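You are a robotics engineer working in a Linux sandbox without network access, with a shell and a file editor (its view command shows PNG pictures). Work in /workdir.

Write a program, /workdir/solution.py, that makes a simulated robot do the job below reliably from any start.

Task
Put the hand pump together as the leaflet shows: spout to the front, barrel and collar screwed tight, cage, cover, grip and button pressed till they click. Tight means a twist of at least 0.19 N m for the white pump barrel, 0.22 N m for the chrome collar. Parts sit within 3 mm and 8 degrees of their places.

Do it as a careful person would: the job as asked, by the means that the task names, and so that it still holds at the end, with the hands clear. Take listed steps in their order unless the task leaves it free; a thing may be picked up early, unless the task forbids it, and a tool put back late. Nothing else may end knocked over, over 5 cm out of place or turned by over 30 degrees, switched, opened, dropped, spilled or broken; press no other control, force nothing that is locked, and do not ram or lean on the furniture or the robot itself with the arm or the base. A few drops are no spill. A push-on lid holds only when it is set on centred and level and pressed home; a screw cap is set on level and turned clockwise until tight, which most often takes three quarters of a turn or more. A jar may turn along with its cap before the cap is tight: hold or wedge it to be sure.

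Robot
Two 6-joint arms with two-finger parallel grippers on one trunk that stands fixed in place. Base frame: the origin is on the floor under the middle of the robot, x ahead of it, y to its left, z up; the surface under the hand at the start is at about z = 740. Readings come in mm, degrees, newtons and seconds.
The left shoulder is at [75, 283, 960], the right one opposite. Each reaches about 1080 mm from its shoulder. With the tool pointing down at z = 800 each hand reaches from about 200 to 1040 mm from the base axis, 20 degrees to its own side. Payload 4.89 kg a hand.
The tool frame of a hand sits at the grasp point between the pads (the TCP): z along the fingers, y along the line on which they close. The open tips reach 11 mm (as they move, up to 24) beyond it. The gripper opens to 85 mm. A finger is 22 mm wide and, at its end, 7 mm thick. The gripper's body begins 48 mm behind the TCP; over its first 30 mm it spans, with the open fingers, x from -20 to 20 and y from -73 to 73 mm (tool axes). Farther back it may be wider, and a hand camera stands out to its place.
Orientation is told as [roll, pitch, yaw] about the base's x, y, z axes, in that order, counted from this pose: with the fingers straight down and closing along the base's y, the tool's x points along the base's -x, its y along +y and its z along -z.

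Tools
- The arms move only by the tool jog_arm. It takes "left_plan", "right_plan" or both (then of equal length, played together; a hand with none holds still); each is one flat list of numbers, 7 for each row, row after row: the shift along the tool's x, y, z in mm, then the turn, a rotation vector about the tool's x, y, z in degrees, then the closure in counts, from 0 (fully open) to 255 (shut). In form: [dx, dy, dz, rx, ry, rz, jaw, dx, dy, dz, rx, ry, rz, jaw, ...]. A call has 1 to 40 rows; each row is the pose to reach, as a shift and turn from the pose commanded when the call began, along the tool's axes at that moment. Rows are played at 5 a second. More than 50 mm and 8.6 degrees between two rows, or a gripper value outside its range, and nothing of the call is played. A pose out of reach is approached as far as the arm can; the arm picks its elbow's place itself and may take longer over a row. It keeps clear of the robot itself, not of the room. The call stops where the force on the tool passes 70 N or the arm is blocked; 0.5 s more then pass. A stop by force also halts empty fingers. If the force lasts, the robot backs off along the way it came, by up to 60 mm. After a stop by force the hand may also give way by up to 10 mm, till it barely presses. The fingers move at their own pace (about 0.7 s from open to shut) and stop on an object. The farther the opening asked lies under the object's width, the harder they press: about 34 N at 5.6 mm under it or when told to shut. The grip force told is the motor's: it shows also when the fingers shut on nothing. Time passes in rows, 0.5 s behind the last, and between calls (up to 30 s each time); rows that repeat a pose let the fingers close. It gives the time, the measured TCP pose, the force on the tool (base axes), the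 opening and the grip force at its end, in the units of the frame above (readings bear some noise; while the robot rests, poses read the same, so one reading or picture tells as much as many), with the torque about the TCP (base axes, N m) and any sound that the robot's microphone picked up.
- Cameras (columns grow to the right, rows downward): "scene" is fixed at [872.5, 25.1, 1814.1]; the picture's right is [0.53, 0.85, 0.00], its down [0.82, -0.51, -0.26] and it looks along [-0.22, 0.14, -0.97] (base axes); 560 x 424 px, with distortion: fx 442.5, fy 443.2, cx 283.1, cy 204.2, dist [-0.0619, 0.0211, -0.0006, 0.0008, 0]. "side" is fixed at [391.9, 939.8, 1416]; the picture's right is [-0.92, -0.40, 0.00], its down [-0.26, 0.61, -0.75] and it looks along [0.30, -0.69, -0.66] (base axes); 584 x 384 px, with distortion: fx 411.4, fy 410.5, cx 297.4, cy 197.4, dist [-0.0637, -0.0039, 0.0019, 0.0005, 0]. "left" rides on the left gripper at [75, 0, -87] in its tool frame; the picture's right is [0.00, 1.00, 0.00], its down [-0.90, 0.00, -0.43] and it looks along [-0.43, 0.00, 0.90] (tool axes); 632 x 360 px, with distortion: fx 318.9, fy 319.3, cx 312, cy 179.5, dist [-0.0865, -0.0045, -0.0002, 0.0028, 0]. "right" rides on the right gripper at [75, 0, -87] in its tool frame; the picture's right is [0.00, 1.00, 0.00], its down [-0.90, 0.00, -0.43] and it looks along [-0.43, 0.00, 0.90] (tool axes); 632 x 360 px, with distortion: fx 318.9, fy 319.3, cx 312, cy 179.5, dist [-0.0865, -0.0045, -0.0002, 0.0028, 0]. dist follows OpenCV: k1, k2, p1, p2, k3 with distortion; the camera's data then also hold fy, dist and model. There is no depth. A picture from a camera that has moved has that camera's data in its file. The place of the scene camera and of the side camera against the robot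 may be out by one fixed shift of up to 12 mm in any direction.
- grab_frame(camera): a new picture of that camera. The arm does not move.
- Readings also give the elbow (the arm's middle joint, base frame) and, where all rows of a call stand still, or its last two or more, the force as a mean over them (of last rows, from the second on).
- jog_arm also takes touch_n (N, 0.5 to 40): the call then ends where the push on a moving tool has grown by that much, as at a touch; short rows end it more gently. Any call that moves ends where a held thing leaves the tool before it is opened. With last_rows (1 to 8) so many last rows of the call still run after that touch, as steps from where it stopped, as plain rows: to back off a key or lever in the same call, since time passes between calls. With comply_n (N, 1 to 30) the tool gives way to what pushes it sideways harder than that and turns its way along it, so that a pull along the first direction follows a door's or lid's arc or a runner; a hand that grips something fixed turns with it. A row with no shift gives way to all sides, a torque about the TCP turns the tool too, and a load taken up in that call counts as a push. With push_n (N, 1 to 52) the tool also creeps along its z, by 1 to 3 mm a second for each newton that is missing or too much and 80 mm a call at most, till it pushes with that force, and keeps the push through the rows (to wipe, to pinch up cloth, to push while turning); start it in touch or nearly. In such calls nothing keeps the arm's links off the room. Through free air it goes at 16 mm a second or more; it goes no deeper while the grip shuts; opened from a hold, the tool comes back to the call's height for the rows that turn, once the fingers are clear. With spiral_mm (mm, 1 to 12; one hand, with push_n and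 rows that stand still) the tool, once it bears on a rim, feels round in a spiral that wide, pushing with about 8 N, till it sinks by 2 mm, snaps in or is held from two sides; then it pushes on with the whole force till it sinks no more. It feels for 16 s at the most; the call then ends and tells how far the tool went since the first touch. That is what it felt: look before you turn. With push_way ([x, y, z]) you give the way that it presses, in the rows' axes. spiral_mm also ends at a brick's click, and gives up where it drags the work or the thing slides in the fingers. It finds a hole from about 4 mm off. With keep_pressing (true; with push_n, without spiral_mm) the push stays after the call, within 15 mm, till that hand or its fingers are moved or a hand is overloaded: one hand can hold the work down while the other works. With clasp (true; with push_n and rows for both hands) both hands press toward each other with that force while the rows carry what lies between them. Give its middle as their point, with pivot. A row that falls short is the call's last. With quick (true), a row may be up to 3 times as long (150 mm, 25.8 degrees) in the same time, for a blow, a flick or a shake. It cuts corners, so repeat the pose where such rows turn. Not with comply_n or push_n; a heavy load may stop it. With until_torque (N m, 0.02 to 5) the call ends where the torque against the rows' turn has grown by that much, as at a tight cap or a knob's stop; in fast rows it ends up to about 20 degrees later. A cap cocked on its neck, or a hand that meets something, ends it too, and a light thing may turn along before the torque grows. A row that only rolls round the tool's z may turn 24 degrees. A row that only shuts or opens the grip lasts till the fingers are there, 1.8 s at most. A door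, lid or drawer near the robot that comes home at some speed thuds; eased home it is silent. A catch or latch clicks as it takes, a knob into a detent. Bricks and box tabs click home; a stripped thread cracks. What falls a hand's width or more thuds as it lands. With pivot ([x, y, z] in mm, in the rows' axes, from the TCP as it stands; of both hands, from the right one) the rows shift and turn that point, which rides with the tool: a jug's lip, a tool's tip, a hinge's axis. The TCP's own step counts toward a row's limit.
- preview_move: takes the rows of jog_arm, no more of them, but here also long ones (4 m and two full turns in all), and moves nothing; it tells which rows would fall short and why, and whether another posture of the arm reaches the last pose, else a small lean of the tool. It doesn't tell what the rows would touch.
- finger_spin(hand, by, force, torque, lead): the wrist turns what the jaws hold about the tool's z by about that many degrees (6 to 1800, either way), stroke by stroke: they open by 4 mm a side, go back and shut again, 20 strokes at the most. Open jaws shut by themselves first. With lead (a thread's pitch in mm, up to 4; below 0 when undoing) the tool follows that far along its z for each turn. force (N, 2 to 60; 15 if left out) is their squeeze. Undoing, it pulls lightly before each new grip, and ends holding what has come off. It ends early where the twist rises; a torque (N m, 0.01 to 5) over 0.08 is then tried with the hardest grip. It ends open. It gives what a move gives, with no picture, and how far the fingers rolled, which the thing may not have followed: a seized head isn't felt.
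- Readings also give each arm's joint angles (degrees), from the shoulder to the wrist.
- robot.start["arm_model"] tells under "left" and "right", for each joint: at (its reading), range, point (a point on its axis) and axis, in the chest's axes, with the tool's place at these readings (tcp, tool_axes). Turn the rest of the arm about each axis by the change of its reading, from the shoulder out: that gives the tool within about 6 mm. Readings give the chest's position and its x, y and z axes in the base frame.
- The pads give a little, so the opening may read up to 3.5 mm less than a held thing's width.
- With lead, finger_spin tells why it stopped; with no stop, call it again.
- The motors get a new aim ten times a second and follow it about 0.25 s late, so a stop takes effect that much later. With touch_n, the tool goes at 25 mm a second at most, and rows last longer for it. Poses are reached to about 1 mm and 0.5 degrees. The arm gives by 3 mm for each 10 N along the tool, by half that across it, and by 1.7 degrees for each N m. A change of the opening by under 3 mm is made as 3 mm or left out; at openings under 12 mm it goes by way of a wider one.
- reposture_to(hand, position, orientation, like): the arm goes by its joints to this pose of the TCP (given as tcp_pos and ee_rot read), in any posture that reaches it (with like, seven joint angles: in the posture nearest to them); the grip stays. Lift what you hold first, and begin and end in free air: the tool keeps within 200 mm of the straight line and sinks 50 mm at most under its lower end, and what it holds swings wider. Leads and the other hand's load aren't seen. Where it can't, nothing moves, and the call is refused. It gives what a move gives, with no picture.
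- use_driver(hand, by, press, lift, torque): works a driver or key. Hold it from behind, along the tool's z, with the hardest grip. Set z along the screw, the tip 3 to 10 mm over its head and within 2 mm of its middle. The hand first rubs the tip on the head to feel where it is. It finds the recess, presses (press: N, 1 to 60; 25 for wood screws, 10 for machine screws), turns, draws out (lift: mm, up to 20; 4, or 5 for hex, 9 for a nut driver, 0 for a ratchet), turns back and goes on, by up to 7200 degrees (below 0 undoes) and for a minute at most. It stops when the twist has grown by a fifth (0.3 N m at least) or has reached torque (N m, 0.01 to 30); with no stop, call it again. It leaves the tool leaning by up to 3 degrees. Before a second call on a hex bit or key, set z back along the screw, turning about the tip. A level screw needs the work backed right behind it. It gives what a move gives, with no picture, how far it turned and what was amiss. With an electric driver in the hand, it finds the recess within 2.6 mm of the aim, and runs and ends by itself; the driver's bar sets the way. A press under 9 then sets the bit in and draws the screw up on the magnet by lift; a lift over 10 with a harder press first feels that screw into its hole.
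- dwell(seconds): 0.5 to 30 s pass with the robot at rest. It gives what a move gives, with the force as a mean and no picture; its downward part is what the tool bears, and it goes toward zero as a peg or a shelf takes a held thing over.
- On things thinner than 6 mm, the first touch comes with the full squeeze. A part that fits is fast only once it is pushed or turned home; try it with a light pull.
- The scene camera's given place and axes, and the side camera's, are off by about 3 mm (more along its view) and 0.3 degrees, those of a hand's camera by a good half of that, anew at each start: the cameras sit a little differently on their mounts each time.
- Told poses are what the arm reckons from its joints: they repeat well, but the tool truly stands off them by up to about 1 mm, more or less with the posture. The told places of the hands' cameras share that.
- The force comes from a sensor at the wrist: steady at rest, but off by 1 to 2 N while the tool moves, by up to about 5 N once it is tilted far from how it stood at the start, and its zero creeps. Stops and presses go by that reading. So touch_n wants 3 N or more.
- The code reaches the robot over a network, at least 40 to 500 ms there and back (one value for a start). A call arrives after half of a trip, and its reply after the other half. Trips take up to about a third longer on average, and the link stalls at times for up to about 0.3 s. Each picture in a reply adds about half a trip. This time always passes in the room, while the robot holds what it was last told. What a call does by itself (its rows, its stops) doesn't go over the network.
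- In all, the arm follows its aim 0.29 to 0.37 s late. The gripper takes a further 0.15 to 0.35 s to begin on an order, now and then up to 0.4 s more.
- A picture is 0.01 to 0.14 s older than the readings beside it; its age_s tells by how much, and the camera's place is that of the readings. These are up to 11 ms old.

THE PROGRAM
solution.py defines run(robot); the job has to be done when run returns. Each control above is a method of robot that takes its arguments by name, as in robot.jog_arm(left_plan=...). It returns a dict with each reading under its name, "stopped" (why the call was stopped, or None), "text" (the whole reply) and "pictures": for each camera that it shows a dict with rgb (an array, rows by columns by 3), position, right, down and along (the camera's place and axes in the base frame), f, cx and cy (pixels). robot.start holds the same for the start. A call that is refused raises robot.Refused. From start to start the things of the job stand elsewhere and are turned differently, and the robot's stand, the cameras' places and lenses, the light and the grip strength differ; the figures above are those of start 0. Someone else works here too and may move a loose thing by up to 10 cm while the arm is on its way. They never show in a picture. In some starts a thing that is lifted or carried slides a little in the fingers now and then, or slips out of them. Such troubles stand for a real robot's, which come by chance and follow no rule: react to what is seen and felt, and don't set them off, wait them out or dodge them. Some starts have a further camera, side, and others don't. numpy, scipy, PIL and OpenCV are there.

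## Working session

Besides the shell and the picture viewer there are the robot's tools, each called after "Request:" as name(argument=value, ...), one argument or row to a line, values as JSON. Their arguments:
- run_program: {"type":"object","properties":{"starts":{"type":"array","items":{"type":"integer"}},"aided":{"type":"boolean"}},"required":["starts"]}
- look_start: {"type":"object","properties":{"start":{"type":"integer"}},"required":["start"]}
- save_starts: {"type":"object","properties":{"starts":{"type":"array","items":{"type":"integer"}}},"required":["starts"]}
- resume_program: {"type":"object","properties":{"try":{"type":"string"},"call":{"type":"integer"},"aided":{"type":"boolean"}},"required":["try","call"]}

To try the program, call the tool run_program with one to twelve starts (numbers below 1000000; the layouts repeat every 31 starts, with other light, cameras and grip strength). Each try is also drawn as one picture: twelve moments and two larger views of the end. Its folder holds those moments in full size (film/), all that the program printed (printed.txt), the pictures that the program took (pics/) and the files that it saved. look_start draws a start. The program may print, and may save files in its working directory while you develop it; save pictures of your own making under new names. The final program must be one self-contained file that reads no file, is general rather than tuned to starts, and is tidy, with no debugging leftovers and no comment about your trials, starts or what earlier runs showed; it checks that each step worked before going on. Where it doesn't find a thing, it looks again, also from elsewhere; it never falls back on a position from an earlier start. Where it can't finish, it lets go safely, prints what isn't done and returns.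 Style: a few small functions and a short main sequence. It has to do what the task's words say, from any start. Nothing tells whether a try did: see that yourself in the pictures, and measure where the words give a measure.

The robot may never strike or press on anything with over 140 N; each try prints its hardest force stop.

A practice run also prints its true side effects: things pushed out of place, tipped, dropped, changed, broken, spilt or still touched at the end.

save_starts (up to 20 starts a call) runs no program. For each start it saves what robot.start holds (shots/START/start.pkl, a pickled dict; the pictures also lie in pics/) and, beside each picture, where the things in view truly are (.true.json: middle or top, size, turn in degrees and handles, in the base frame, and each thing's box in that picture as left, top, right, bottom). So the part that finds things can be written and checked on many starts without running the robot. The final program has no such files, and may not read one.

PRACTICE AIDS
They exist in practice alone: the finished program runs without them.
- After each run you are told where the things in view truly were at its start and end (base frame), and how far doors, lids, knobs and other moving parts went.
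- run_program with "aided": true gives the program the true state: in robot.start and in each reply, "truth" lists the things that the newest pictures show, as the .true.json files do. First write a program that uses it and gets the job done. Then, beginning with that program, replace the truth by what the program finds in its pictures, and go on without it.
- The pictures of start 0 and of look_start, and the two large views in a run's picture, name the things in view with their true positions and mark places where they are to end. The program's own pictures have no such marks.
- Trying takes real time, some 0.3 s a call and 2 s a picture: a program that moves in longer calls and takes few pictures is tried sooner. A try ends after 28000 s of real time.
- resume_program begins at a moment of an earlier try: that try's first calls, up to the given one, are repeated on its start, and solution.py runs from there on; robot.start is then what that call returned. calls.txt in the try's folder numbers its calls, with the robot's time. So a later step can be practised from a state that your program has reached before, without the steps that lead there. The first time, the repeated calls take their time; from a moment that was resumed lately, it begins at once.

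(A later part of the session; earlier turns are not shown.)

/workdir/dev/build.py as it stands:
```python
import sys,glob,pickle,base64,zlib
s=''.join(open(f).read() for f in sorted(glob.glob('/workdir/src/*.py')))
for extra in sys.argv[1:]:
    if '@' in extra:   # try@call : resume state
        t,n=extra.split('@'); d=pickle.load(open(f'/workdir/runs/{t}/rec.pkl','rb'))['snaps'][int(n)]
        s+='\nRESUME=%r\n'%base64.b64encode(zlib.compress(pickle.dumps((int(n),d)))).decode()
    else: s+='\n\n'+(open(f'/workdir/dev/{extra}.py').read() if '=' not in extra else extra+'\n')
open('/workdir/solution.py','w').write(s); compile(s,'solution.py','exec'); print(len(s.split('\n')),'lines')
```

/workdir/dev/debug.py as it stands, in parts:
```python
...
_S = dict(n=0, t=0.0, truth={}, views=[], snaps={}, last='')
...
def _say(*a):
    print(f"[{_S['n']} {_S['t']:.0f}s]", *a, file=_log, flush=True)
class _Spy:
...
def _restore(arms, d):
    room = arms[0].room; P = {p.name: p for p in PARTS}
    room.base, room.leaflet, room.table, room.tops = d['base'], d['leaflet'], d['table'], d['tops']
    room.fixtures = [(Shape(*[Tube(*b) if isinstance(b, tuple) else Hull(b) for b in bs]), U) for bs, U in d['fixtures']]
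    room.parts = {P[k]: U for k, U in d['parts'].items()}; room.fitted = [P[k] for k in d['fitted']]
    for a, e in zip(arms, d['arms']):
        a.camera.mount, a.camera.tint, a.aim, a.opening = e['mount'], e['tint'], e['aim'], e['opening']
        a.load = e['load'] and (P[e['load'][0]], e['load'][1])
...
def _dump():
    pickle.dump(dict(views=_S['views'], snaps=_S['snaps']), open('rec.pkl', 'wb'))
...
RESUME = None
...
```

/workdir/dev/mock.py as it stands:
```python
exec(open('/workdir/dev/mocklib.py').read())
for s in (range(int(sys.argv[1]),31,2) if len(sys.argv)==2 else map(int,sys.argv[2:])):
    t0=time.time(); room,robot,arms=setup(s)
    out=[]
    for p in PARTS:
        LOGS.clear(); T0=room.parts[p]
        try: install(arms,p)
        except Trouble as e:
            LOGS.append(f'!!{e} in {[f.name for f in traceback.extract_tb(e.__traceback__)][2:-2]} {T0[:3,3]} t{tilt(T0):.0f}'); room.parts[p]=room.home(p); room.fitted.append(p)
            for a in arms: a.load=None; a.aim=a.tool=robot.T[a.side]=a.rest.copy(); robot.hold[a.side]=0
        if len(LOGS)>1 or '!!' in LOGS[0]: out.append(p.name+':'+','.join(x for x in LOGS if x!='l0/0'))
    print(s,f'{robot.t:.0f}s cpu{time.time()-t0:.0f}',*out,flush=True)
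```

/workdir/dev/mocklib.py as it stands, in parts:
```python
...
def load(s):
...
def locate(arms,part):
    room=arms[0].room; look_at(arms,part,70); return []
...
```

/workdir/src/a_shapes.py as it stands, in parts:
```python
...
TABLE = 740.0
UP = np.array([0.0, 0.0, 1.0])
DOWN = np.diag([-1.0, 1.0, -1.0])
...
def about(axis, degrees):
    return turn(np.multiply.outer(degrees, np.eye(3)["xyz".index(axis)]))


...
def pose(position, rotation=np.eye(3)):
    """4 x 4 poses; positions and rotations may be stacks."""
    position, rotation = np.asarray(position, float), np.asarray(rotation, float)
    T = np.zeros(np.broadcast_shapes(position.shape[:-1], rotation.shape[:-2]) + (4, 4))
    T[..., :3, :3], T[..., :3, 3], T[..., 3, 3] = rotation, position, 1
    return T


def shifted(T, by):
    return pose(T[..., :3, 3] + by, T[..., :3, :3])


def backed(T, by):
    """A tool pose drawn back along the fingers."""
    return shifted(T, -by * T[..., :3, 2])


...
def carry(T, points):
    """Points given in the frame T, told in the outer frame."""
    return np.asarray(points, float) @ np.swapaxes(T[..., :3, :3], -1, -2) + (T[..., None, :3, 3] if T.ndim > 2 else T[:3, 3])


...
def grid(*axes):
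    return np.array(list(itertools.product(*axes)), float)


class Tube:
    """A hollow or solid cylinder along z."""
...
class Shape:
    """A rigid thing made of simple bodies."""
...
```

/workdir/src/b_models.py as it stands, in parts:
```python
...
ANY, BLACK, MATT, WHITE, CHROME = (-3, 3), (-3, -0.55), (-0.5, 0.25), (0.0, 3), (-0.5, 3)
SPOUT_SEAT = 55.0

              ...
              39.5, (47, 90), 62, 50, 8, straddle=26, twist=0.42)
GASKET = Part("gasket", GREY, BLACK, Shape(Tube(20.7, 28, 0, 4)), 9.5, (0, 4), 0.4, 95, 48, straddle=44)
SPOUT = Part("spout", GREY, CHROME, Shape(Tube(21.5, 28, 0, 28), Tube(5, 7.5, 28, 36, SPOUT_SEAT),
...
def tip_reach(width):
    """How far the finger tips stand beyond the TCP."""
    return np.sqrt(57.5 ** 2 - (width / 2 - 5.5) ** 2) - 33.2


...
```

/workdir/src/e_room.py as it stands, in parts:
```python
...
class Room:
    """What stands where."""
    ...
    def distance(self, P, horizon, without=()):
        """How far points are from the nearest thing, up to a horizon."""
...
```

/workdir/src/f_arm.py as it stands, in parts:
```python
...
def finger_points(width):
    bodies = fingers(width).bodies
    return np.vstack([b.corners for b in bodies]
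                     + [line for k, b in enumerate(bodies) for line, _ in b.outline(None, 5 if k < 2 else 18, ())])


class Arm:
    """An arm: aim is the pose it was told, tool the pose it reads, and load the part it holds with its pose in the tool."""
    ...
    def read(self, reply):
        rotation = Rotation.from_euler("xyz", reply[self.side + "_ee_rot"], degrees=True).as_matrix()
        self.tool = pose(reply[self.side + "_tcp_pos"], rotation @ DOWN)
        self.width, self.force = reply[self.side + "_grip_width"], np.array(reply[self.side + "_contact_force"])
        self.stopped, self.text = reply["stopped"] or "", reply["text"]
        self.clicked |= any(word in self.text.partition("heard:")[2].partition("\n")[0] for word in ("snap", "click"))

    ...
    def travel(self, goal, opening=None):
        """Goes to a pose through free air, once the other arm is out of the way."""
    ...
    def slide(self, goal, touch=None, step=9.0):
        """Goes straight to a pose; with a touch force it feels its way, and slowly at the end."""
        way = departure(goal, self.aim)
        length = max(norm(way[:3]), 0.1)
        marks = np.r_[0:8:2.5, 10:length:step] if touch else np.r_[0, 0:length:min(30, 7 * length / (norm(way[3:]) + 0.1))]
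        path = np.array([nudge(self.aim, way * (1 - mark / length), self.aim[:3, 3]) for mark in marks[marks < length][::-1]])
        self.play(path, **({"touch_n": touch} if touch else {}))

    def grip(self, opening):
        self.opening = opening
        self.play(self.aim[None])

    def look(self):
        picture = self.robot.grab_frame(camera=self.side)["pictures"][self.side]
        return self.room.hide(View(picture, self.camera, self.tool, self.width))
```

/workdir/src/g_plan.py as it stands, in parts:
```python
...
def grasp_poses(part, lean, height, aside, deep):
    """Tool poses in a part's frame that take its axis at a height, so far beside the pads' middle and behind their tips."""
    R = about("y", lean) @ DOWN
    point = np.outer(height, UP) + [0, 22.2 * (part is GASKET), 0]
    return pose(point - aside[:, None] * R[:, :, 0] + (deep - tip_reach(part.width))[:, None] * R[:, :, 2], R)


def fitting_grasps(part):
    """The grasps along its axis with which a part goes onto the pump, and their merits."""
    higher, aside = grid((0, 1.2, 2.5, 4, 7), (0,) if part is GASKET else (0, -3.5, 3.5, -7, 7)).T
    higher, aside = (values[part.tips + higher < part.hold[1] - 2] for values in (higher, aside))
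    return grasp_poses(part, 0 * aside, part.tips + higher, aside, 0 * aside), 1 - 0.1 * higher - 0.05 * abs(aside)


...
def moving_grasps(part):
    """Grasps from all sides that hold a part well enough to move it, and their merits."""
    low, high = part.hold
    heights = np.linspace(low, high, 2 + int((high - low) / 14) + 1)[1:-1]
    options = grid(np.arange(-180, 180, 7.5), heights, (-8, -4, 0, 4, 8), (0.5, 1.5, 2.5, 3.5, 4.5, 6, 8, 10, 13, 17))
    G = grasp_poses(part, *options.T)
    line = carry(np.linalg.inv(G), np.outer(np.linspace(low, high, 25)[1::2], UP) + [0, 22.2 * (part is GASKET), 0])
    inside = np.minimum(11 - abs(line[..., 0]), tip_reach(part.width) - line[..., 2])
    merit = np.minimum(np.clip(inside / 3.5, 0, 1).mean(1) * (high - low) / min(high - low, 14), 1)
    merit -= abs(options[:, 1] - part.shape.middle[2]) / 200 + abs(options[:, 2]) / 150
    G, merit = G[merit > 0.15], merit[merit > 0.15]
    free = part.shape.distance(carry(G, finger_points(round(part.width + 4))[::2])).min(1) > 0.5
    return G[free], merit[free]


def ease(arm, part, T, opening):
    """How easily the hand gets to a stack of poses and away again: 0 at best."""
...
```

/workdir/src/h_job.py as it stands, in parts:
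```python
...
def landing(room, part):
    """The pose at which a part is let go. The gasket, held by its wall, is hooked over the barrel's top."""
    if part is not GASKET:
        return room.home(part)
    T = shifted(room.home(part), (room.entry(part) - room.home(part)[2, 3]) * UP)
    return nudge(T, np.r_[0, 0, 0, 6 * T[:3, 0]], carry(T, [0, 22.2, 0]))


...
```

```bash
cd /workdir; sed -n '/INSTALL ball/,$p' runs/021_start0/log.txt | cut -c1-230 | head -150
```

```text
[34 72s] ==== INSTALL ball last grab_frame
[35 75s]      . jog l 10  [738.7 126.9 818.2] [ -0.1   0.  134.9] F [ 0.2 -0.4  0.1] w 85.3 0.1 
[37 80s]      . jog l 14  [738.8 126.4 818.2] [-0.1 -0.1 45.2] F [ 0.2 -0.6 -0.3] w 85.3 0.1 
[38 80s]   settle ball at [738.1 127.7 748. ] tilt 0.0 err [ 0.1 -1.3  0. ] true tilt 169 like 0.68
[38 80s] located ball at [738.1 127.7 748. ] tilt 0.0 err [ 0.1 -1.3  0. ] true tilt 169
[38 80s] pick left ball lean 0 tool tilt 0 [ 0.   7.  28.5]
[39 86s]      . jog l 20  [738.1 134.4 818.4] [ -0.2   0.  -90.2] F [ 0.2 -0.5 -0.3] w 26.7 0.1 
[40 86s]   settle ball at [738.  127.7 748. ] tilt 0.0 err [-0.  -1.3  0. ] true tilt 169 like 0.75
[41 88s]      . jog l 2  [737.8 134.6 793.4] [ -0.2   0.  -90.2] F [-0.1 -0.7  0. ] w 26.5 0.0 
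[42 90s]      . jog l 6 {'touch_n': 4} [738.1 134.7 768.4] [ -0.2   0.  -90.2] F [ 0.7 -0.7  0.3] w 26.5 0.1 
[43 92s]      . jog l 1  [738.  134.8 768.3] [  0.2  -0.3 -89.7] F [ 0.3 -0.2  0.4] w 15.9 24.4 
[44 93s]      . jog l 3  [738.2 134.7 803.6] [  0.2  -0.3 -89.7] F [ 0.4 -0.7  0.6] w 15.9 23.8 
[44 93s] seat ball
[45 98s]      . jog l 19  [737.2 229.2 859.5] [ 0.  -0.4  0.2] F [ 0.3 -0.6 -0.3] w 15.9 24.3 
[46 98s]   hold ball at [744.4 229.2 839.2] tilt 0.1 err [ 0.4 -0.8  0.2] true tilt 169 changed [0. 0. 0. 0. 0. 0.]
[47 100s]      . jog l 2  [737.3 229.4 842.3] [ 0.  -0.4  0.2] F [ 0.2 -0.3  0.2] w 15.9 23.7 
[48 102s]      . jog l 6 {'touch_n': 5} [737.  229.2 828.8] [ 0.  -0.4  0.2] F [-0.6 -0.7  0.7] w 15.9 24.2 stopped in row 6 (left hand): the force on the tool changed by as much as was asked; the commanded pose now li
[48 102s] seated ball [-0.3 -0.  -0.5]
[49 104s]      . jog l 1  [737.  229.3 828.9] [ 0.  -0.4  0.2] F [-0.6 -0.6 -0.2] w 24.3 0.0 
[50 105s]      . jog l 3  [737.1 229.1 868.9] [ 0.  -0.4  0.2] F [-0.1  0.  -0.2] w 24.3 0.0 
[51 107s]      . jog l 3  [744.6 229.4 862.7] [0.3 0.  0.2] F [-0.3 -0.6  0.2] w 0.0 23.8 
[52 108s]      . jog l 2  [744.4 229.2 850.9] [0.3 0.  0.2] F [-0.2 -0.3  0.1] w 0.0 24.1 
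[53 110s]      . jog l 6 {'touch_n': 7} [744.8 229.2 840.4] [0.3 0.  0.2] F [-1.8  0.1  6.6] w 0.0 23.6 
[54 112s]      . jog l 2  [744.2 228.5 859.1] [-0.1  0.2  0.1] F [-0.6 -0.6 -0.3] w 0.0 24.2 
[54 112s] PUSHED ball -0.6319261050660998 clicked False
[54 112s] ==== INSTALL cage last jog_arm
[55 115s]      . jog l 13  [626.5   2.8 828.8] [  0.   -0.2 -15.2] F [-0.3 -0.5 -0.3] w 85.3 0.1 
[57 121s]      . jog l 24  [626.4   2.5 828.8] [ -0.1   0.1 104.8] F [-0.1 -0.6 -0.2] w 85.3 0.0 
[58 121s]   settle cage at [625.9   2.2 759. ] tilt 0.0 err [-0.1 -0.8 -0. ] true tilt 0 like 0.87
[58 121s] located cage at [625.9   2.2 759. ] tilt 0.0 err [-0.1 -0.8 -0. ] true tilt 0
[58 121s] pick left cage lean 0 tool tilt 0 [ 0.   0.  29.8]
[59 128s]      . jog l 24  [625.3   3.1 828.1] [ -0.2  -0.1 -15.1] F [-0.2 -0.5  0. ] w 37.5 0.2 
[60 128s]   settle cage at [625.8   2.3 759. ] tilt 0.0 err [-0.2 -0.7 -0. ] true tilt 0 like 0.86
[61 130s]      . jog l 2  [625.6   2.6 803.2] [ -0.2  -0.1 -15.1] F [-0.3 -0.2  0.4] w 37.5 0.0 
[62 132s]      . jog l 6 {'touch_n': 4} [625.6   2.8 778. ] [ -0.2  -0.1 -15.1] F [ 0.7 -0.4  0.5] w 37.5 0.1 
[63 134s]      . jog l 1  [625.6   2.8 778.2] [ -0.2  -0.1 -15.1] F [ 0.7 -0.1  0.4] w 25.9 33.4 
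[64 136s]      . jog l 3  [625.5   2.8 812.9] [ -0.2  -0.1 -15.1] F [-0.5 -0.4  0. ] w 25.9 32.7 
[64 136s] seat cage
[65 140s]      . jog l 13  [743.6 229.3 869.8] [ 0.1 -0.2  0. ] F [-0.2 -0.7  0.3] w 25.9 33.3 
[66 140s]   hold cage at [744.  229.3 850.6] tilt 0.1 err [ 0.  -0.7 -0.4] true tilt 0 changed [0. 0. 0. 0. 0. 0.]
[67 141s]      . jog l 2  [743.9 229.3 852.7] [ 0.1 -0.3  0. ] F [-0.5 -0.7  0.4] w 25.9 33.2 
[68 144s]      . jog l 9 {'touch_n': 5} [743.9 229.3 831.4] [ 0.1 -0.2  0. ] F [-0.1 -0.3  1.2] w 25.9 33.2 stopped in row 9 (left hand): the force on the tool changed by as much as was asked; the commanded pose now li
[68 144s] seated cage [-0.1  0.1  1.2]
[69 146s]      . jog l 1  [743.9 229.3 831.5] [ 0.1 -0.2  0. ] F [-0.3 -0.2  0.5] w 34.0 0.1 
[70 148s]      . jog l 3  [744.1 229.4 871.3] [ 0.1 -0.2  0. ] F [ 0.2 -0.4 -0.2] w 34.0 0.1 
[71 149s]      . jog l 3  [744.  229.4 868.3] [ 0.1 -0.2  0. ] F [-0.4 -0.7 -0.3] w 0.0 26.1 
[72 151s]      . jog l 2  [744.4 229.1 855.8] [ 0.1 -0.2  0. ] F [-0.2 -1.1 -0.1] w 0.0 26.5 
[73 153s]      . jog l 6 {'touch_n': 7} [744.7 229.3 847.1] [ 0.1 -0.2  0. ] F [-0.1 -0.1  1.2] w 0.0 23.6 stopped in row 6 (left hand): the force on the tool changed by as much as was asked; the commanded pose now li
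[74 155s]      . jog l 8 {'push_n': 22} [744.5 229.1 845.4] [ 0.  -0.1  0. ] F [-5.8  0.8 20.7] w 0.0 24.1  heard: snap
[75 157s]      . jog l 2  [744.5 229.1 845.6] [0. 0. 0.] F [-2.7  0.1 11.6] w 0.0 24.1 
[76 158s]      . jog l 2 {'touch_n': 7} [744.6 229.1 845.8] [0. 0. 0.] F [-0.2 -0.7  1.9] w 0.0 24.2 stopped in row 2 (left hand): the force on the tool changed by as much as was asked; the commanded pose now li
[77 160s]      . jog l 2  [744.1 229.2 867.6] [-0.1  0.   0. ] F [-0.1 -0.7 -0.3] w 0.0 25.9 
[77 160s] PUSHED cage -0.23192610506612255 clicked True
[77 160s] ==== INSTALL barrel last jog_arm
[78 162s]      . jog l 10  [648.7 359.9 836.3] [-0.1  0.  14.8] F [-0.5 -0.6 -0.4] w 85.3 0.2 
[80 167s]      . jog l 14  [649.4 358.9 836.5] [ -0.3   0.1 -75. ] F [ 0.  -0.4  0.2] w 85.3 0.0 
[81 167s]   settle barrel at [647.9 360.  767.3] tilt 98.1 err [ 0.9 -1.   0.3] true tilt 99 like 0.72
[81 167s] located barrel at [647.9 360.  767.3] tilt 98.1 err [ 0.9 -1.   0.3] true tilt 99
[81 167s] pick left barrel lean 52 tool tilt 46 [-15.    0.   72.2]
[82 175s]      . jog l 16  [702.3 325.  812.8] [ -0.8  45.7 -32.8] F [ 2.5 -0.6  0.3] w 50.5 0.1 
[83 175s]   settle barrel at [647.9 359.8 766.4] tilt 99.1 err [ 0.9 -1.2 -0.6] true tilt 99 like 0.75
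[84 177s]      . jog l 2  [687.6 334.7 793.7] [ -0.8  46.7 -33.3] F [ 2.2 -0.9  0.6] w 50.5 0.0 
[85 179s]      . jog l 6 {'touch_n': 4} [672.3 343.9 777.3] [ -0.8  46.7 -33.3] F [ 2.8 -0.6 -0.2] w 50.5 0.0 
[86 182s]      . jog l 1  [672.2 344.  776.4] [ -0.8  46.7 -33.3] F [ 2.3 -0.5 -0.1] w 40.0 33.2 
[87 183s]      . jog l 3  [672.4 344.  812.3] [ -0.8  46.6 -33.3] F [ 1.9 -0.4 -0.8] w 40.0 33.4 
[87 183s] set_down left [722. 376. 740.] tilt 0
[88 189s]      . jog l 27  [707.7 377.4 846.6] [  0.  -52.5  -3.7] F [-3.7 -1.3  0.3] w 40.0 33.1 
[89 189s]   hold barrel at [722.1 376.5 819.6] tilt 0.1 err [ 0.1 -0.5  0.6] true tilt 0 changed [0. 0. 0. 0. 0. 0.]
[90 191s]      . jog l 2  [707.7 377.3 825.9] [  0.  -52.5  -3.6] F [-2.5 -1.3 -0.3] w 40.0 33.0 
[91 193s]      . jog l 5 {'touch_n': 4} [707.5 377.3 812.7] [  0.  -52.5  -3.7] F [-3.1 -1.2  0.6] w 40.0 33.3 stopped in row 5 (left hand): the force on the tool changed by as much as was asked; the commanded pose now li
[92 195s]      . jog l 1  [707.5 377.3 812.7] [  0.  -52.5  -3.6] F [-3.4 -1.   0.9] w 48.1 0.2 
[93 196s]      . jog l 3  [675.6 379.1 836.7] [  0.  -52.5  -3.6] F [-3.4 -1.5  0.6] w 48.1 0.0 
[94 200s]      . jog l 14  [721.9 376.1 855.8] [ 0.1  0.3 -0.1] F [-0.5 -0.5  0.3] w 85.3 0.1 
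[96 205s]      . jog l 14  [721.8 376.1 855.9] [ 0.1  0.2 89.8] F [-0.5 -0.4  0.8] w 85.3 0.0 
[97 205s]   settle barrel at [722.2 376.3 785. ] tilt 0.0 err [ 0.2 -0.7  0. ] true tilt 0 like 0.74
[97 205s] located barrel at [722.2 376.3 785. ] tilt 0.0 err [ 0.2 -0.7  0. ] true tilt 0
[97 205s] pick left barrel lean 0 tool tilt 0 [ 0.   0.  84.5]
[98 211s]      . jog l 16  [722.  376.1 874.9] [-0.1  0.2 15.3] F [-0.6 -0.7  0.3] w 51.3 0.0 
[99 211s]   settle barrel at [722.2 376.2 785. ] tilt 0.0 err [ 0.2 -0.8 -0. ] true tilt 0 like 0.79
[100 213s]      . jog l 2  [722.2 376.2 849.2] [-0.1  0.2 15.3] F [-1.5 -0.7  0.1] w 51.3 0.0 
[101 215s]      . jog l 6 {'touch_n': 4} [721.9 376.1 824.8] [ 0.3 -0.1 14.8] F [-0.6 -0.8  0.7] w 51.3 0.1 
[102 218s]      . jog l 1  [721.8 376.1 824.8] [ 0.3 -0.1 14.8] F [-0.5 -0.6  1.1] w 39.2 33.2 
[103 219s]      . jog l 3  [722.  376.3 859.3] [ 0.3 -0.1 14.8] F [-0.5 -0.3 -0.3] w 39.2 32.5 
[103 219s] seat barrel
[104 222s]      . jog l 11  [744.3 229.3 929. ] [ 0.2 -0.2 -0.2] F [-0.2 -0.4 -0.2] w 39.2 32.6 
[105 222s]   hold barrel at [744.8 229.4 889.2] tilt 0.2 err [-0.2 -0.6  0.2] true tilt 0 changed [0. 0. 0. 0. 0. 0.]
[106 224s]      . jog l 2  [744.3 229.5 911.6] [ 0.2 -0.2 -0.2] F [-0.5 -1.  -0.7] w 39.2 32.6 
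[107 227s]      . jog l 13 {'touch_n': 5} [744.  229.2 881. ] [ 0.2 -0.1 -0.2] F [-0.6 -0.6  1.1] w 38.9 32.8 stopped in row 11 (left hand): the force on the tool changed by as much as was asked; the commanded pose now l
[107 227s] seated barrel [-0.   0.3  6.2]
[107 227s] tighten barrel
[108 297s]      . fin l 0 {'by': 1500, 'force': 30, 'torque': 0.42, 'lead': 2} [744.2 229.3 875. ] [   0.1    0.2 -159.9] F [-0.4 -0.5 -0.1] w 58.1 0.0  fingers rolled: 1060.0
[109 320s]      . fin l 0 {'by': 1500, 'force': 30, 'torque': 0.42, 'lead': 2} [744.4 229.3 875.1] [-0.1 -0.2 -2.3] F [-0.8 -0.4  0.5] w 58.1 0.0 the twist at the wrist rose to the torque asked for fingers rolled: 9.0
[110 321s]      . jog l 3  [743.7 229.5 915.4] [-0.1 -0.3 -2.3] F [ 0.  -0.5 -0.4] w 58.1 0.0 
[111 323s]      . jog l 5  [743.7 229.5 950.2] [-0.1 -0.2 -0.2] F [-0.4 -1.3 -0.6] w 25.9 0.0 
[112 325s]      . jog l 2  [744.7 229.2 938.9] [-0.1 -0.2 -0.2] F [-0.3 -0.6 -0.1] w 25.9 0.1 
[113 328s]      . jog l 13 {'touch_n': 7} [744.5 229.2 903.8] [ 0.  -0.1 -0.2] F [-0.1 -0.3  0.7] w 25.9 0.4 stopped in row 13 (left hand): the force on the tool changed by as much as was asked; the commanded pose now l
[114 330s]      . jog l 3  [744.2 229.  950.7] [0.2 0.1 0.3] F [-0.5 -0.8  0. ] w 25.9 0.0 
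[114 330s] PUSHED barrel -0.0043452750063579515 clicked False
[114 330s] ==== INSTALL gasket last jog_arm
[115 332s]      . jog l 8  [679.5 127.5 817.1] [ -0.1   0.  -14.9] F [-0.3 -0.6 -0.2] w 84.5 0.0 
[117 337s]      . jog l 14  [679.4 127.5 817.3] [-0.1  0.  74.9] F [-0.6 -0.5  0.1] w 84.5 0.1 
[118 337s]   settle gasket at [678.4 127.6 747.5] tilt 12.2 err [ 0.4 -1.4 -0.5] true tilt 13 like 0.66
[118 337s] located gasket at [678.4 127.6 747.5] tilt 12.2 err [ 0.4 -1.4 -0.5] true tilt 13
[118 337s] pick left gasket lean 0 tool tilt 12 [21.4  5.7 24.8]
[119 345s]      . jog l 22  [699.4 148.3 817.7] [ -3.3 -11.6 -74.7] F [-0.6 -0.6 -0.5] w 20.5 0.1 
[120 345s]   settle gasket at [678.2 127.6 748.1] tilt 13.3 err [ 0.2 -1.4  0.1] true tilt 13 like 0.68
[121 347s]      . jog l 2  [699.9 144.2 793.3] [ -3.7 -12.6 -74.6] F [-0.1 -0.6 -0.1] w 20.5 0.1 
[122 349s]      . jog l 6 {'touch_n': 4} [699.3 138.6 768. ] [ -3.7 -12.6 -74.6] F [-0.1  0.7  2.1] w 20.5 0.0 
[123 351s]      . jog l 1  [699.1 138.4 768.4] [ -4.  -12.7 -74.6] F [-1.9  1.2  3.4] w 9.7 33.7 
[124 353s]      . jog l 3  [699.5 138.5 802.2] [ -3.9 -12.8 -74.7] F [-0.6 -1.3  0.4] w 9.7 33.9 
[124 353s] set_down left [736. 380. 740.] tilt 0
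[125 358s]      . jog l 20  [737.8 402.1 798.3] [ 0.   0.1 -3.6] F [-0.5 -0.3 -0.2] w 9.7 34.0 
[126 358s]   hold gasket at [736.4 379.9 775.9] tilt 0.1 err [ 0.4 -0.1 -0.1] true tilt 0 changed [0. 0. 0. 0. 0. 0.]
[127 360s]      . jog l 2  [738.2 402.2 778. ] [ 0.   0.  -3.3] F [-0.9 -0.2  0. ] w 9.7 33.8 
[128 362s]      . jog l 5 {'touch_n': 4} [738.1 402.  764.3] [ 0.   0.1 -3.1] F [ 0.2 -0.9  0.8] w 9.7 33.1 stopped in row 5 (left hand): the force on the tool changed by as much as was asked; the commanded pose now li
[129 363s]      . jog l 1  [738.2 402.  764.4] [ 0.   0.  -3.1] F [ 0.2 -1.1  0.3] w 17.3 0.2 
[130 365s]      . jog l 3  [737.7 402.1 804.5] [ 0.   0.  -3.1] F [-0.3 -0.3 -0.8] w 17.3 0.0 
[131 367s]      . jog l 3  [736.3 379.8 811.9] [ 0.1  0.  -0.2] F [-0.8 -0.2  0.5] w 85.3 0.1 
[133 371s]      . jog l 14  [736.4 379.7 811.8] [ 0.   0.  89.9] F [-0.5 -0.4  0.3] w 85.3 0.1 
[135 374s]      . jog l 4  [737.  379.9 891.8] [ 0.   0.  89.9] F [-0.7 -0.9 -0.3] w 85.3 0.1 
[137 378s]      . jog l 12  [706.1 381.9 888.8] [ -3.9 -11.2  15.5] F [-1.1 -0.7  0.4] w 85.3 0.1 
[139 384s]      . jog l 9  [ 519.8  540.2 1059.4] [-0.2 -0.1  0. ] F [-0.7 -1.  -0.5] w 85.3 0.0 
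[140 387s]      . jog r 14  [719.3 -38.8 969.8] [ 0.1 25.4  0. ] F [-0.3  0.1 -0.9] w 85.3 0.0  heard: thud, thud
[142 390s]      . jog r 6  [ 719.9 -199.8  968.9] [ 0.1 25.4  0. ] F [-0.3  0.3 -0.8] w 85.3 0.1 
[144 393s]      . jog r 6  [ 834.8 -199.4  973.4] [0.  0.3 0.3] F [-0.4 -0.2  0.2] w 85.3 0.1 
[146 395s]      . jog r 6  [834.8 -39.8 972.4] [0.  0.3 0.3] F [ 0.  -0.1 -0.1] w 85.3 0.1 
[148 400s]      . jog r 15  [ 519.4 -539.2 1059.8] [0.  0.2 0. ] F [0.  0.1 0.1] w 85.3 0.2 
[149 403s]      . jog l 9  [720.5 620.2 968.9] [-0.1 25.6  0. ] F [ 1.4 -0.8  0.3] w 85.3 0.0 
[151 405s]      . jog l 6  [719.8 459.8 969.3] [-0.1 25.5  0. ] F [ 1.4 -0.6  0.2] w 85.3 0.0 
[153 408s]      . jog l 6  [720.1 300.1 969.3] [-0.1 25.5  0. ] F [ 1.4 -0.4  0.1] w 85.3 0.0 
[155 411s]      . jog l 6  [719.3 140.2 968.8] [-0.1 25.5  0. ] F [ 1.6 -0.2 -0.2] w 85.3 0.0 
[157 413s]      . jog l 6  [ 799.2  140.1 1040.2] [ 0.2  0.1 -0.3] F [-0.7 -1.   0.5] w 85.3 0.0 
[159 416s]      . jog l 6  [ 799.8  299.9 1039.3] [ 0.2  0.1 -0.3] F [-0.4 -0.6  0.3] w 85.3 0.0 
[160 416s] survey 
      ball at [744.5 229.2 809. ] tilt 0.0 err [ 0.5 -0.8 -0. ] true tilt 169 
      cage at [744.5 229.2 811. ] tilt 0.0 err [ 0.5 -0.8 -0. ] true tilt 0 
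      barrel at [744.5 229.2 835. ] tilt 0.0 err [ 0.5 -0.8 -0. ] true tilt 0 
      grip at [711.8 474.2 750.5] tilt 1.9 err [-0.2 -0.8  0.5] true tilt 0 
      spout at [684.9 622.2 757.8] tilt 1.2 err [-0.1 -0.8 -0.2] true tilt 0 
      plunger at [577.6  35.5 789.2] tilt 0.6 err [-0.4 -0.5  0.2] true tilt 0 
      collar at [778.3  67.3 764. ] tilt 4.1 err [ 0.3 -2.7 -1. ] true tilt 0 
      bush at [768.5 -79.2 756.5] tilt 0.4 err [ 0.5 -2.2  0.5] true tilt 0 
      button at [782.9 -11.8 761.5] tilt 1.6 err [ 0.9 -1.8 -1.5] true tilt 0 
      seal at [885.  101.8 748.3] tilt 2.5 err [-0.  -2.2 -1.7] true tilt 0 
      valve at [925.2 127.2 747.7] tilt 1.7 err [ 0.2 -1.8 -1.3] true tilt 0 
      cover at [ 691.7 -158.6  750.1] tilt 9.0 err [ 0.7 -3.6 -1.9] true tilt 89
[161 430s]      . jog l 11  [ 519.3  539.6 1058.7] [ 0.  -0.1  0. ] F [-0.8 -0.4  0.8] w 85.3 0.0 
[162 433s]      . jog r 12  [ 720.3 -149.1  969. ] [ 0.  25.4 -0.3] F [-0.3  0.3 -0.6] w 85.3 0.1 
[164 436s]      . jog r 6  [ 720.6 -310.1  969. ] [ 0.  25.3 -0.2] F [-0.1  0.3 -0.3] w 85.3 0.0 
[166 439s]      . jog r 6  [ 835.  -309.6  973. ] [0.1 0.  0.2] F [-0.3  0.  -0.3] w 85.3 0.0 
```

```bash
cd /workdir && cat > dev/show.py <<'EOF'
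import sys; sys.path[:0]=['/workdir/dev']
import pickle,cv2,numpy as np
from PIL import Image
run=sys.argv[1]; d=pickle.load(open(f'/workdir/runs/{run}/rec.pkl','rb')); info={e['n']:e for e in d['views']}
ims=[]
for n in map(int,sys.argv[2:]):
    im=cv2.imdecode(info[n]['pic']['rgb'],1).copy(); cv2.putText(im,f"{n} {info[n]['by']}",(5,15),0,0.5,(255,255,0),1); ims.append(im)
if len(ims)%2 and len(ims)>1: ims.append(0*ims[0])
Image.fromarray(np.vstack([np.hstack(ims[i:i+2]) for i in range(0,len(ims),2)])).save('/tmp/s.png')
EOF
python3 dev/show.py 021_start0 126 132 134 136
```

```text
(no output)
```

View /tmp/s.png

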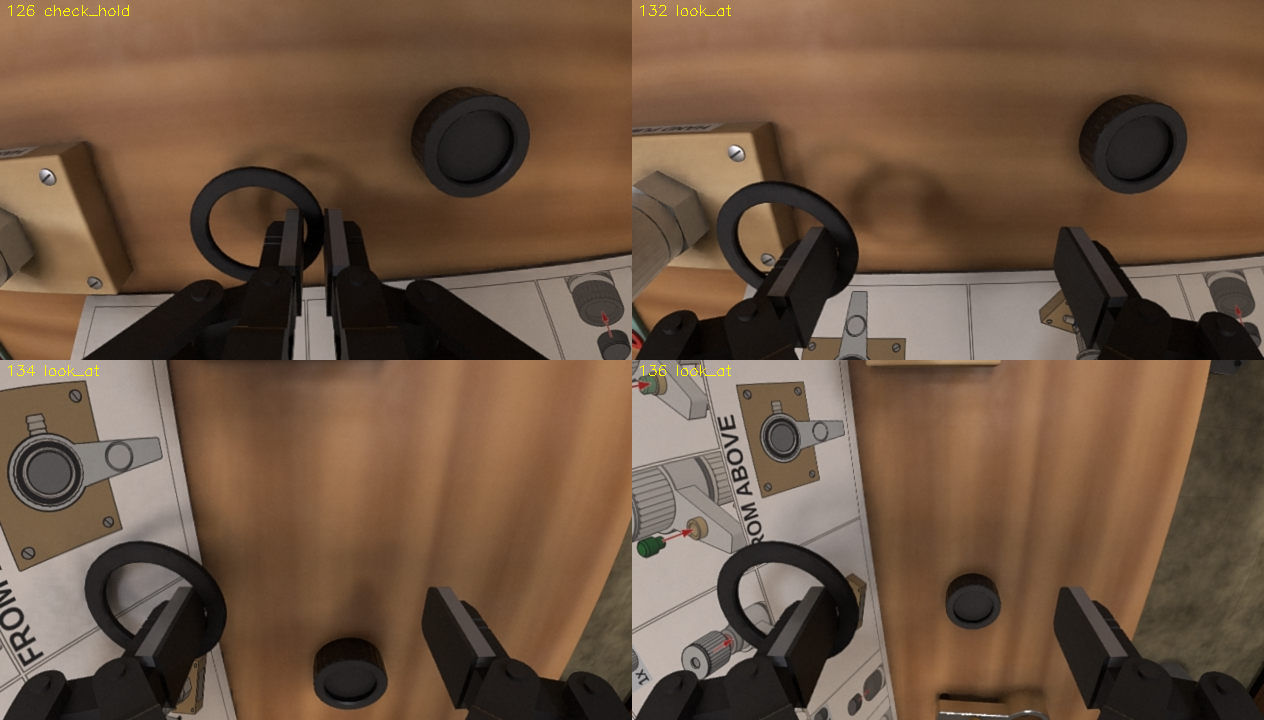

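```bash
cd /workdir && cat > dev/t_gasket.py <<'EOF'
def run(robot):
    robot = _Spy(robot)
    n, d = pickle.loads(zlib.decompress(base64.b64decode(RESUME))); _S['n'] = n
    room = Room(); left, right = arms = [Arm(robot, side, room) for side in ("left", "right")]
    left.other, right.other = right, left; _restore(arms, d)
    def truth(tag):
        left.look(); t = _S['truth']['gasket']; _say(tag, t['centre'], t['tilt'], t['yaw']); return t
    def grasp(lean, deep=3.6):
        R = about('y', float(lean)) @ DOWN
        s, c = np.sin(np.radians(abs(lean))), np.cos(np.radians(lean))
        if not lean: return pose([0, 22.2, 4 - deep + tip_reach(9.5)], R)
        along = min(deep / s, 22) * c; beyond = deep * s / c
        low = np.array([-np.sign(lean) * 0 + np.sign(lean) * (along - beyond) / 2, 23.6, 4 - deep])
        corners = np.array([R @ [i * 11, 0, tip_reach(8)] for i in (-1, 1)]); k = corners[:, 2].argmin()
        low[0] = np.sign(corners[k, 0] - corners[1 - k, 0]) * abs(low[0])
        return pose(low - corners[k], R)
    locate(arms, GASKET); T = room.parts[GASKET]
    place = pose([716, 380, TABLE])
    first = True
    for k, (lean, opening) in enumerate([(22, 4)] * 4 + [(15, 4)] * 4 + [(30, 4)] * 2 + [(0, 8)] * 4 + [(0, 1.5)] * 3):
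        G = grasp(lean)
        if first:
            options = T @ pose([0, 0, 0], about('z', np.arange(0, 360, 15.))) @ G
            goal = options[np.argmax(ease(left, GASKET, options, 20))]
        else:
            goal = pose(T[:3, 3], about('z', 8. * (k % 4) - 10)) @ G
        left.travel(backed(goal, 20), 19)
        left.slide(shifted(goal, -2 * UP), touch=4)
        left.grip(opening); w = left.width
        left.slide(shifted(left.aim, 25 * UP))
        if first: left.travel(shifted(place @ G, 25 * UP)); goal = place @ G
        first = False
        truth(f'CYCLE lean {lean} open {opening} w {w} held')
        left.slide(shifted(goal, -3 * UP), touch=4)
        left.grip(17); left.slide(shifted(left.aim, 15 * UP))
        t = truth('   released')
        if t['centre'][2] > 745:
            for _ in range(8):
                left.read(robot.dwell(seconds=5)); t = truth('   waited')
                if t['centre'][2] < 745: break
            else: break
        T = pose([t['centre'][0] + .3, t['centre'][1] - .8, TABLE]); room.parts[GASKET] = T
    _dump()
EOF
python3 dev/build.py debug t_gasket 021_start0@114
```

```text
1512 lines
```

Request:
resume_program(
  try="021_start0",
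  call=114,
  aided=true,
)

```text
start 0: the program ran to its end; ended at 580 s after 158 calls; force stops 0; side effects: none; picture: runs/022_start0/film.png
truly, at the start (base frame, mm): blue valve ball middle [738.0, 129.0, 748.0], turned 131.0 degrees; black gasket middle [678.0, 129.0, 748.0], turned -75.0 degrees; chrome spout middle [685.0, 623.0, 758.0], turned 79.0 degrees; green outlet valve middle [925.0, 129.0, 749.0], turned 128.0 degrees; orange plunger middle [578.0, 36.0, 789.0], turned -95.0 degrees; grey guide bush middle [766.0, -77.0, 756.0], turned -173.0 degrees; red rod seal middle [881.0, 105.0, 750.0], turned 71.0 degrees; yellow ball cage middle [626.0, 3.0, 759.0], turned 95.0 degrees; white pump barrel middle [647.0, 361.0, 767.0], turned -32.0 degrees; chrome valve cover middle [691.0, -155.0, 752.0], turned -5.0 degrees; chrome collar middle [774.0, 70.0, 765.0], turned -90.0 degrees; black ribbed grip middle [712.0, 475.0, 750.0], turned 137.0 degrees; grey grip button middle [779.0, -10.0, 763.0], turned -90.0 degrees; hand pump leaflet middle [893.0, 464.0, 873.0], turned -89.0 degrees; small draining board middle [744.0, -5.0, 750.0], turned -90.0 degrees
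truly, at the end (base frame, mm): blue valve ball middle [744.0, 230.0, 809.0], turned -139.0 degrees; black gasket middle [741.0, 372.0, 742.0], turned 71.0 degrees; chrome spout middle [685.0, 623.0, 758.0], turned 79.0 degrees; green outlet valve middle [925.0, 129.0, 749.0], turned 128.0 degrees; orange plunger middle [578.0, 36.0, 789.0], turned -95.0 degrees; grey guide bush middle [766.0, -77.0, 756.0], turned -173.0 degrees; red rod seal middle [881.0, 105.0, 750.0], turned 71.0 degrees; yellow ball cage middle [744.0, 230.0, 811.0], turned 110.0 degrees; white pump barrel middle [744.0, 230.0, 835.0], turned 163.0 degrees; chrome valve cover middle [691.0, -155.0, 752.0], turned -5.0 degrees; chrome collar middle [774.0, 70.0, 765.0], turned -90.0 degrees; black ribbed grip middle [712.0, 475.0, 750.0], turned 137.0 degrees; grey grip button middle [779.0, -10.0, 763.0], turned -90.0 degrees; hand pump leaflet middle [893.0, 464.0, 873.0], turned -89.0 degrees; green pressure sensor middle [754.0, 760.0, 762.0], turned -90.0 degrees; white hose elbow middle [689.0, 749.0, 769.0], turned -90.0 degrees
```

```bash
cd /workdir; grep -v '   \. ' runs/022_start0/log.txt | cut -c1-200
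```

```text
[118 337s]   settle gasket at [678.1 127.6 747.3] tilt 12.3 err [ 0.1 -1.4 -0.7] true tilt 13 like 0.66
[118 337s] located gasket at [678.1 127.6 747.3] tilt 12.3 err [ 0.1 -1.4 -0.7] true tilt 13
[124 354s] CYCLE lean 22 open 4 w 8.1 held [715.0, 380.0, 770.0] 1 -1.0
[128 360s]    released [715.0, 380.0, 742.0] 0 0.0
[133 368s] CYCLE lean 22 open 4 w 6.5 held [720.0, 379.0, 767.0] 0 11.0
[137 374s]    released [720.0, 380.0, 742.0] 0 11.0
[142 381s] CYCLE lean 22 open 4 w 6.5 held [724.0, 380.0, 767.0] 0 21.0
[146 387s]    released [724.0, 380.0, 742.0] 0 21.0
[151 395s] CYCLE lean 22 open 4 w 6.5 held [728.0, 381.0, 766.0] 0 30.0
[155 401s]    released [727.0, 381.0, 742.0] 0 29.0
[160 409s] CYCLE lean 15 open 4 w 6.5 held [729.0, 380.0, 766.0] 0 34.0
[164 415s]    released [729.0, 380.0, 742.0] 0 34.0
[169 423s] CYCLE lean 15 open 4 w 6.5 held [733.0, 380.0, 767.0] 0 43.0
[173 429s]    released [732.0, 379.0, 742.0] 0 43.0
[178 436s] CYCLE lean 15 open 4 w 6.5 held [736.0, 379.0, 767.0] 1 53.0
[182 442s]    released [735.0, 379.0, 742.0] 0 52.0
[187 450s] CYCLE lean 15 open 4 w 6.5 held [738.0, 379.0, 767.0] 0 59.0
[191 456s]    released [738.0, 379.0, 742.0] 0 59.0
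[196 464s] CYCLE lean 30 open 4 w 6.5 held [740.0, 379.0, 766.0] 0 65.0
[200 470s]    released [741.0, 378.0, 742.0] 0 65.0
[205 478s] CYCLE lean 30 open 4 w 6.5 held [742.0, 378.0, 767.0] 0 70.0
[209 484s]    released [742.0, 378.0, 742.0] 0 70.0
[214 492s] CYCLE lean 0 open 8 w 10.0 held [742.0, 377.0, 767.0] 0 71.0
[218 498s]    released [742.0, 377.0, 742.0] 0 71.0
[223 505s] CYCLE lean 0 open 8 w 10.0 held [742.0, 376.0, 767.0] 0 69.0
[227 511s]    released [742.0, 376.0, 742.0] 0 69.0
[232 519s] CYCLE lean 0 open 8 w 10.0 held [742.0, 376.0, 767.0] 0 70.0
[236 525s]    released [742.0, 375.0, 742.0] 0 70.0
[241 532s] CYCLE lean 0 open 8 w 9.7 held [742.0, 374.0, 767.0] 0 70.0
[245 538s]    released [742.0, 374.0, 742.0] 0 70.0
[250 546s] CYCLE lean 0 open 1.5 w 10.0 held [742.0, 373.0, 767.0] 0 71.0
[254 552s]    released [742.0, 373.0, 742.0] 0 71.0
[259 560s] CYCLE lean 0 open 1.5 w 9.7 held [742.0, 372.0, 767.0] 0 71.0
[263 566s]    released [742.0, 372.0, 742.0] 0 71.0
[268 574s] CYCLE lean 0 open 1.5 w 10.0 held [742.0, 371.0, 767.0] 0 70.0
[272 580s]    released [741.0, 372.0, 742.0] 0 71.0
```

```bash
cd /workdir && python3 - <<'EOF'
import re
def sub(f,a,b):
    s=open(f).read(); assert a in s,(f,a); open(f,'w').write(s.replace(a,b))
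sub('src/b_models.py','Shape(Tube(20.7, 28, 0, 4)), 9.5, (0, 4)','Shape(Tube(20.7, 28, 0, 4)), 7, (0, 4)')
sub('src/b_models.py','SPOUT_SEAT = 55.0','SPOUT_SEAT, GASKET_WALL = 55.0, 24.3')
sub('src/g_plan.py','''    point = np.outer(height, UP) + [0, 22.2 * (part is GASKET), 0]
    return pose(point - aside[:, None] * R[:, :, 0] + (deep - tip_reach(part.width))[:, None] * R[:, :, 2], R)
''','''    return pose(np.outer(height, UP) - aside[:, None] * R[:, :, 0] + (deep - tip_reach(part.width))[:, None] * R[:, :, 2], R)


def wall_grasps():
    """The soft gasket is pinched by its wall with a corner of the pads, since their whole width could wedge in it."""
    lean = np.array([-20.0, 20, -30, 30])
    side, none = np.sign(lean), np.zeros(4)
    G = shifted(grasp_poses(GASKET, lean, none + GASKET.tips, -11 * side, none), np.c_[4 * side, none + GASKET_WALL, none])
    return G, 1 - abs(lean) / 200
''')
sub('src/g_plan.py','''    higher, aside = grid((0, 1.2, 2.5, 4, 7), (0,) if part is GASKET else (0, -3.5, 3.5, -7, 7)).T
''','''    if part is GASKET:
        return wall_grasps()
    higher, aside = grid((0, 1.2, 2.5, 4, 7), (0, -3.5, 3.5, -7, 7)).T
''')
sub('src/g_plan.py','''    low, high = part.hold
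''','''    if part is GASKET:
        return wall_grasps()
    low, high = part.hold
''')
sub('src/g_plan.py',''', UP) + [0, 22.2 * (part is GASKET), 0])''',''', UP))''')
sub('src/h_job.py','carry(T, [0, 22.2, 0])','carry(T, [0, GASKET_WALL, 0])')
EOF
python3 - <<'EOF'
exec(open('/workdir/dev/mocklib.py').read())
G,m=wall_grasps()
for g in G:
    print(carry(g,grid((-11,11),[0],[tip_reach(7)])).round(1).tolist(), GASKET.shape.distance(carry(g,finger_points(18))).min())
EOF
```

```text
[[16.7, 24.3, 7.9], [-4.0, 24.3, 0.4]] 2.646398605132137
[[4.0, 24.3, 0.4], [-16.7, 24.3, 7.9]] 2.9983265752431576
[[15.1, 24.3, 11.4], [-4.0, 24.3, 0.4]] 4.147785526389212
[[4.0, 24.3, 0.4], [-15.1, 24.3, 11.4]] 4.147785526389212
```

```bash
cd /workdir && export OMP_NUM_THREADS=1 OPENBLAS_NUM_THREADS=1; (python3 dev/mock.py 0 4 8 9 10 > /tmp/a &  python3 dev/mock.py 0 15 21 27 2 > /tmp/b; wait); cat /tmp/a /tmp/b
```

```text
4 818s cpu25 ball:l30/30 barrel:l46/52 gasket:l20/20,l20/20,l20/20,l20/20,l20/20,l20/20,!!the gasket can't be brought upright in [] [873. 120. 756.] t0 bush:l15/15 valve:l22/22,!!there is no free way for the left arm in ['fetch', 'set_down', 'set_down'] [714. 216. 740.] t0 button:l25/0
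8 740s cpu26 barrel:l46/52 gasket:l20/20,l20/20,l20/20,l20/20,l20/20,l20/20,!!the gasket can't be brought upright in [] [603. 150. 740.] t0 seal:l15/15 valve:!!there is no way to take the valve in [] [920.  67. 758.] t180
9 805s cpu32 gasket:r20/20,l20/20,l20/20,l20/20,l20/20,l20/20,!!the gasket can't be brought upright in [] [ 986. -140.  740.] t0 plunger:l42/52,!!there is no free way for the left arm in ['fetch', 'set_down', 'set_down'] [714.2 102.7 754.5] t95 seal:l15/15 cover:r1/90,l37/52
10 804s cpu33 barrel:l46/52 gasket:l20/20,l20/20,l20/20,l20/20,l20/20,l20/20,!!the gasket can't be brought upright in [] [922.  22. 740.] t0 plunger:l15/15 bush:l8/8 seal:!!there is no way to take the seal in [] [689.  55. 740.] t0 button:l8/8
15 821s cpu29 barrel:r46/52 gasket:l20/20,l20/20,l20/20,l20/20,l20/20,l20/20,!!the gasket can't be brought upright in [] [650. 144. 740.] t0 bush:l15/15,!!there is no free way for the left arm in ['fetch', 'set_down', 'set_down'] [724.  92. 740.] t0 seal:r8/8 cover:l8/8 button:l15/15
21 740s cpu30 barrel:l46/52 gasket:l20/20,l20/20,l20/20,l20/20,l20/20,l20/20,!!the gasket can't be brought upright in [] [892. 157. 740.] t0 plunger:l15/15 bush:!!there is no way to take the bush in [] [683. 228. 740.] t0
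27 834s cpu34 barrel:l46/52 gasket:l20/20,l20/20,l20/20,l20/20,l20/20,l20/20,!!the gasket can't be brought upright in [] [ 686. -191.  748.] t0 bush:l22/0 collar:l8/8 valve:l30/30,!!there is no free way for the left arm in ['fetch', 'set_down', 'set_down'] [716. 122. 740.] t0 cover:l15/15 button:l22/22
2 873s cpu27 gasket:r11/20,l20/20,l20/20,l20/20,l20/20,l20/20,!!the gasket can't be brought upright in [] [ 950.7 -156.   744.4] t9 plunger:l8/8 seal:l15/15 valve:l30/30 cover:l8/8 button:l15/15
```

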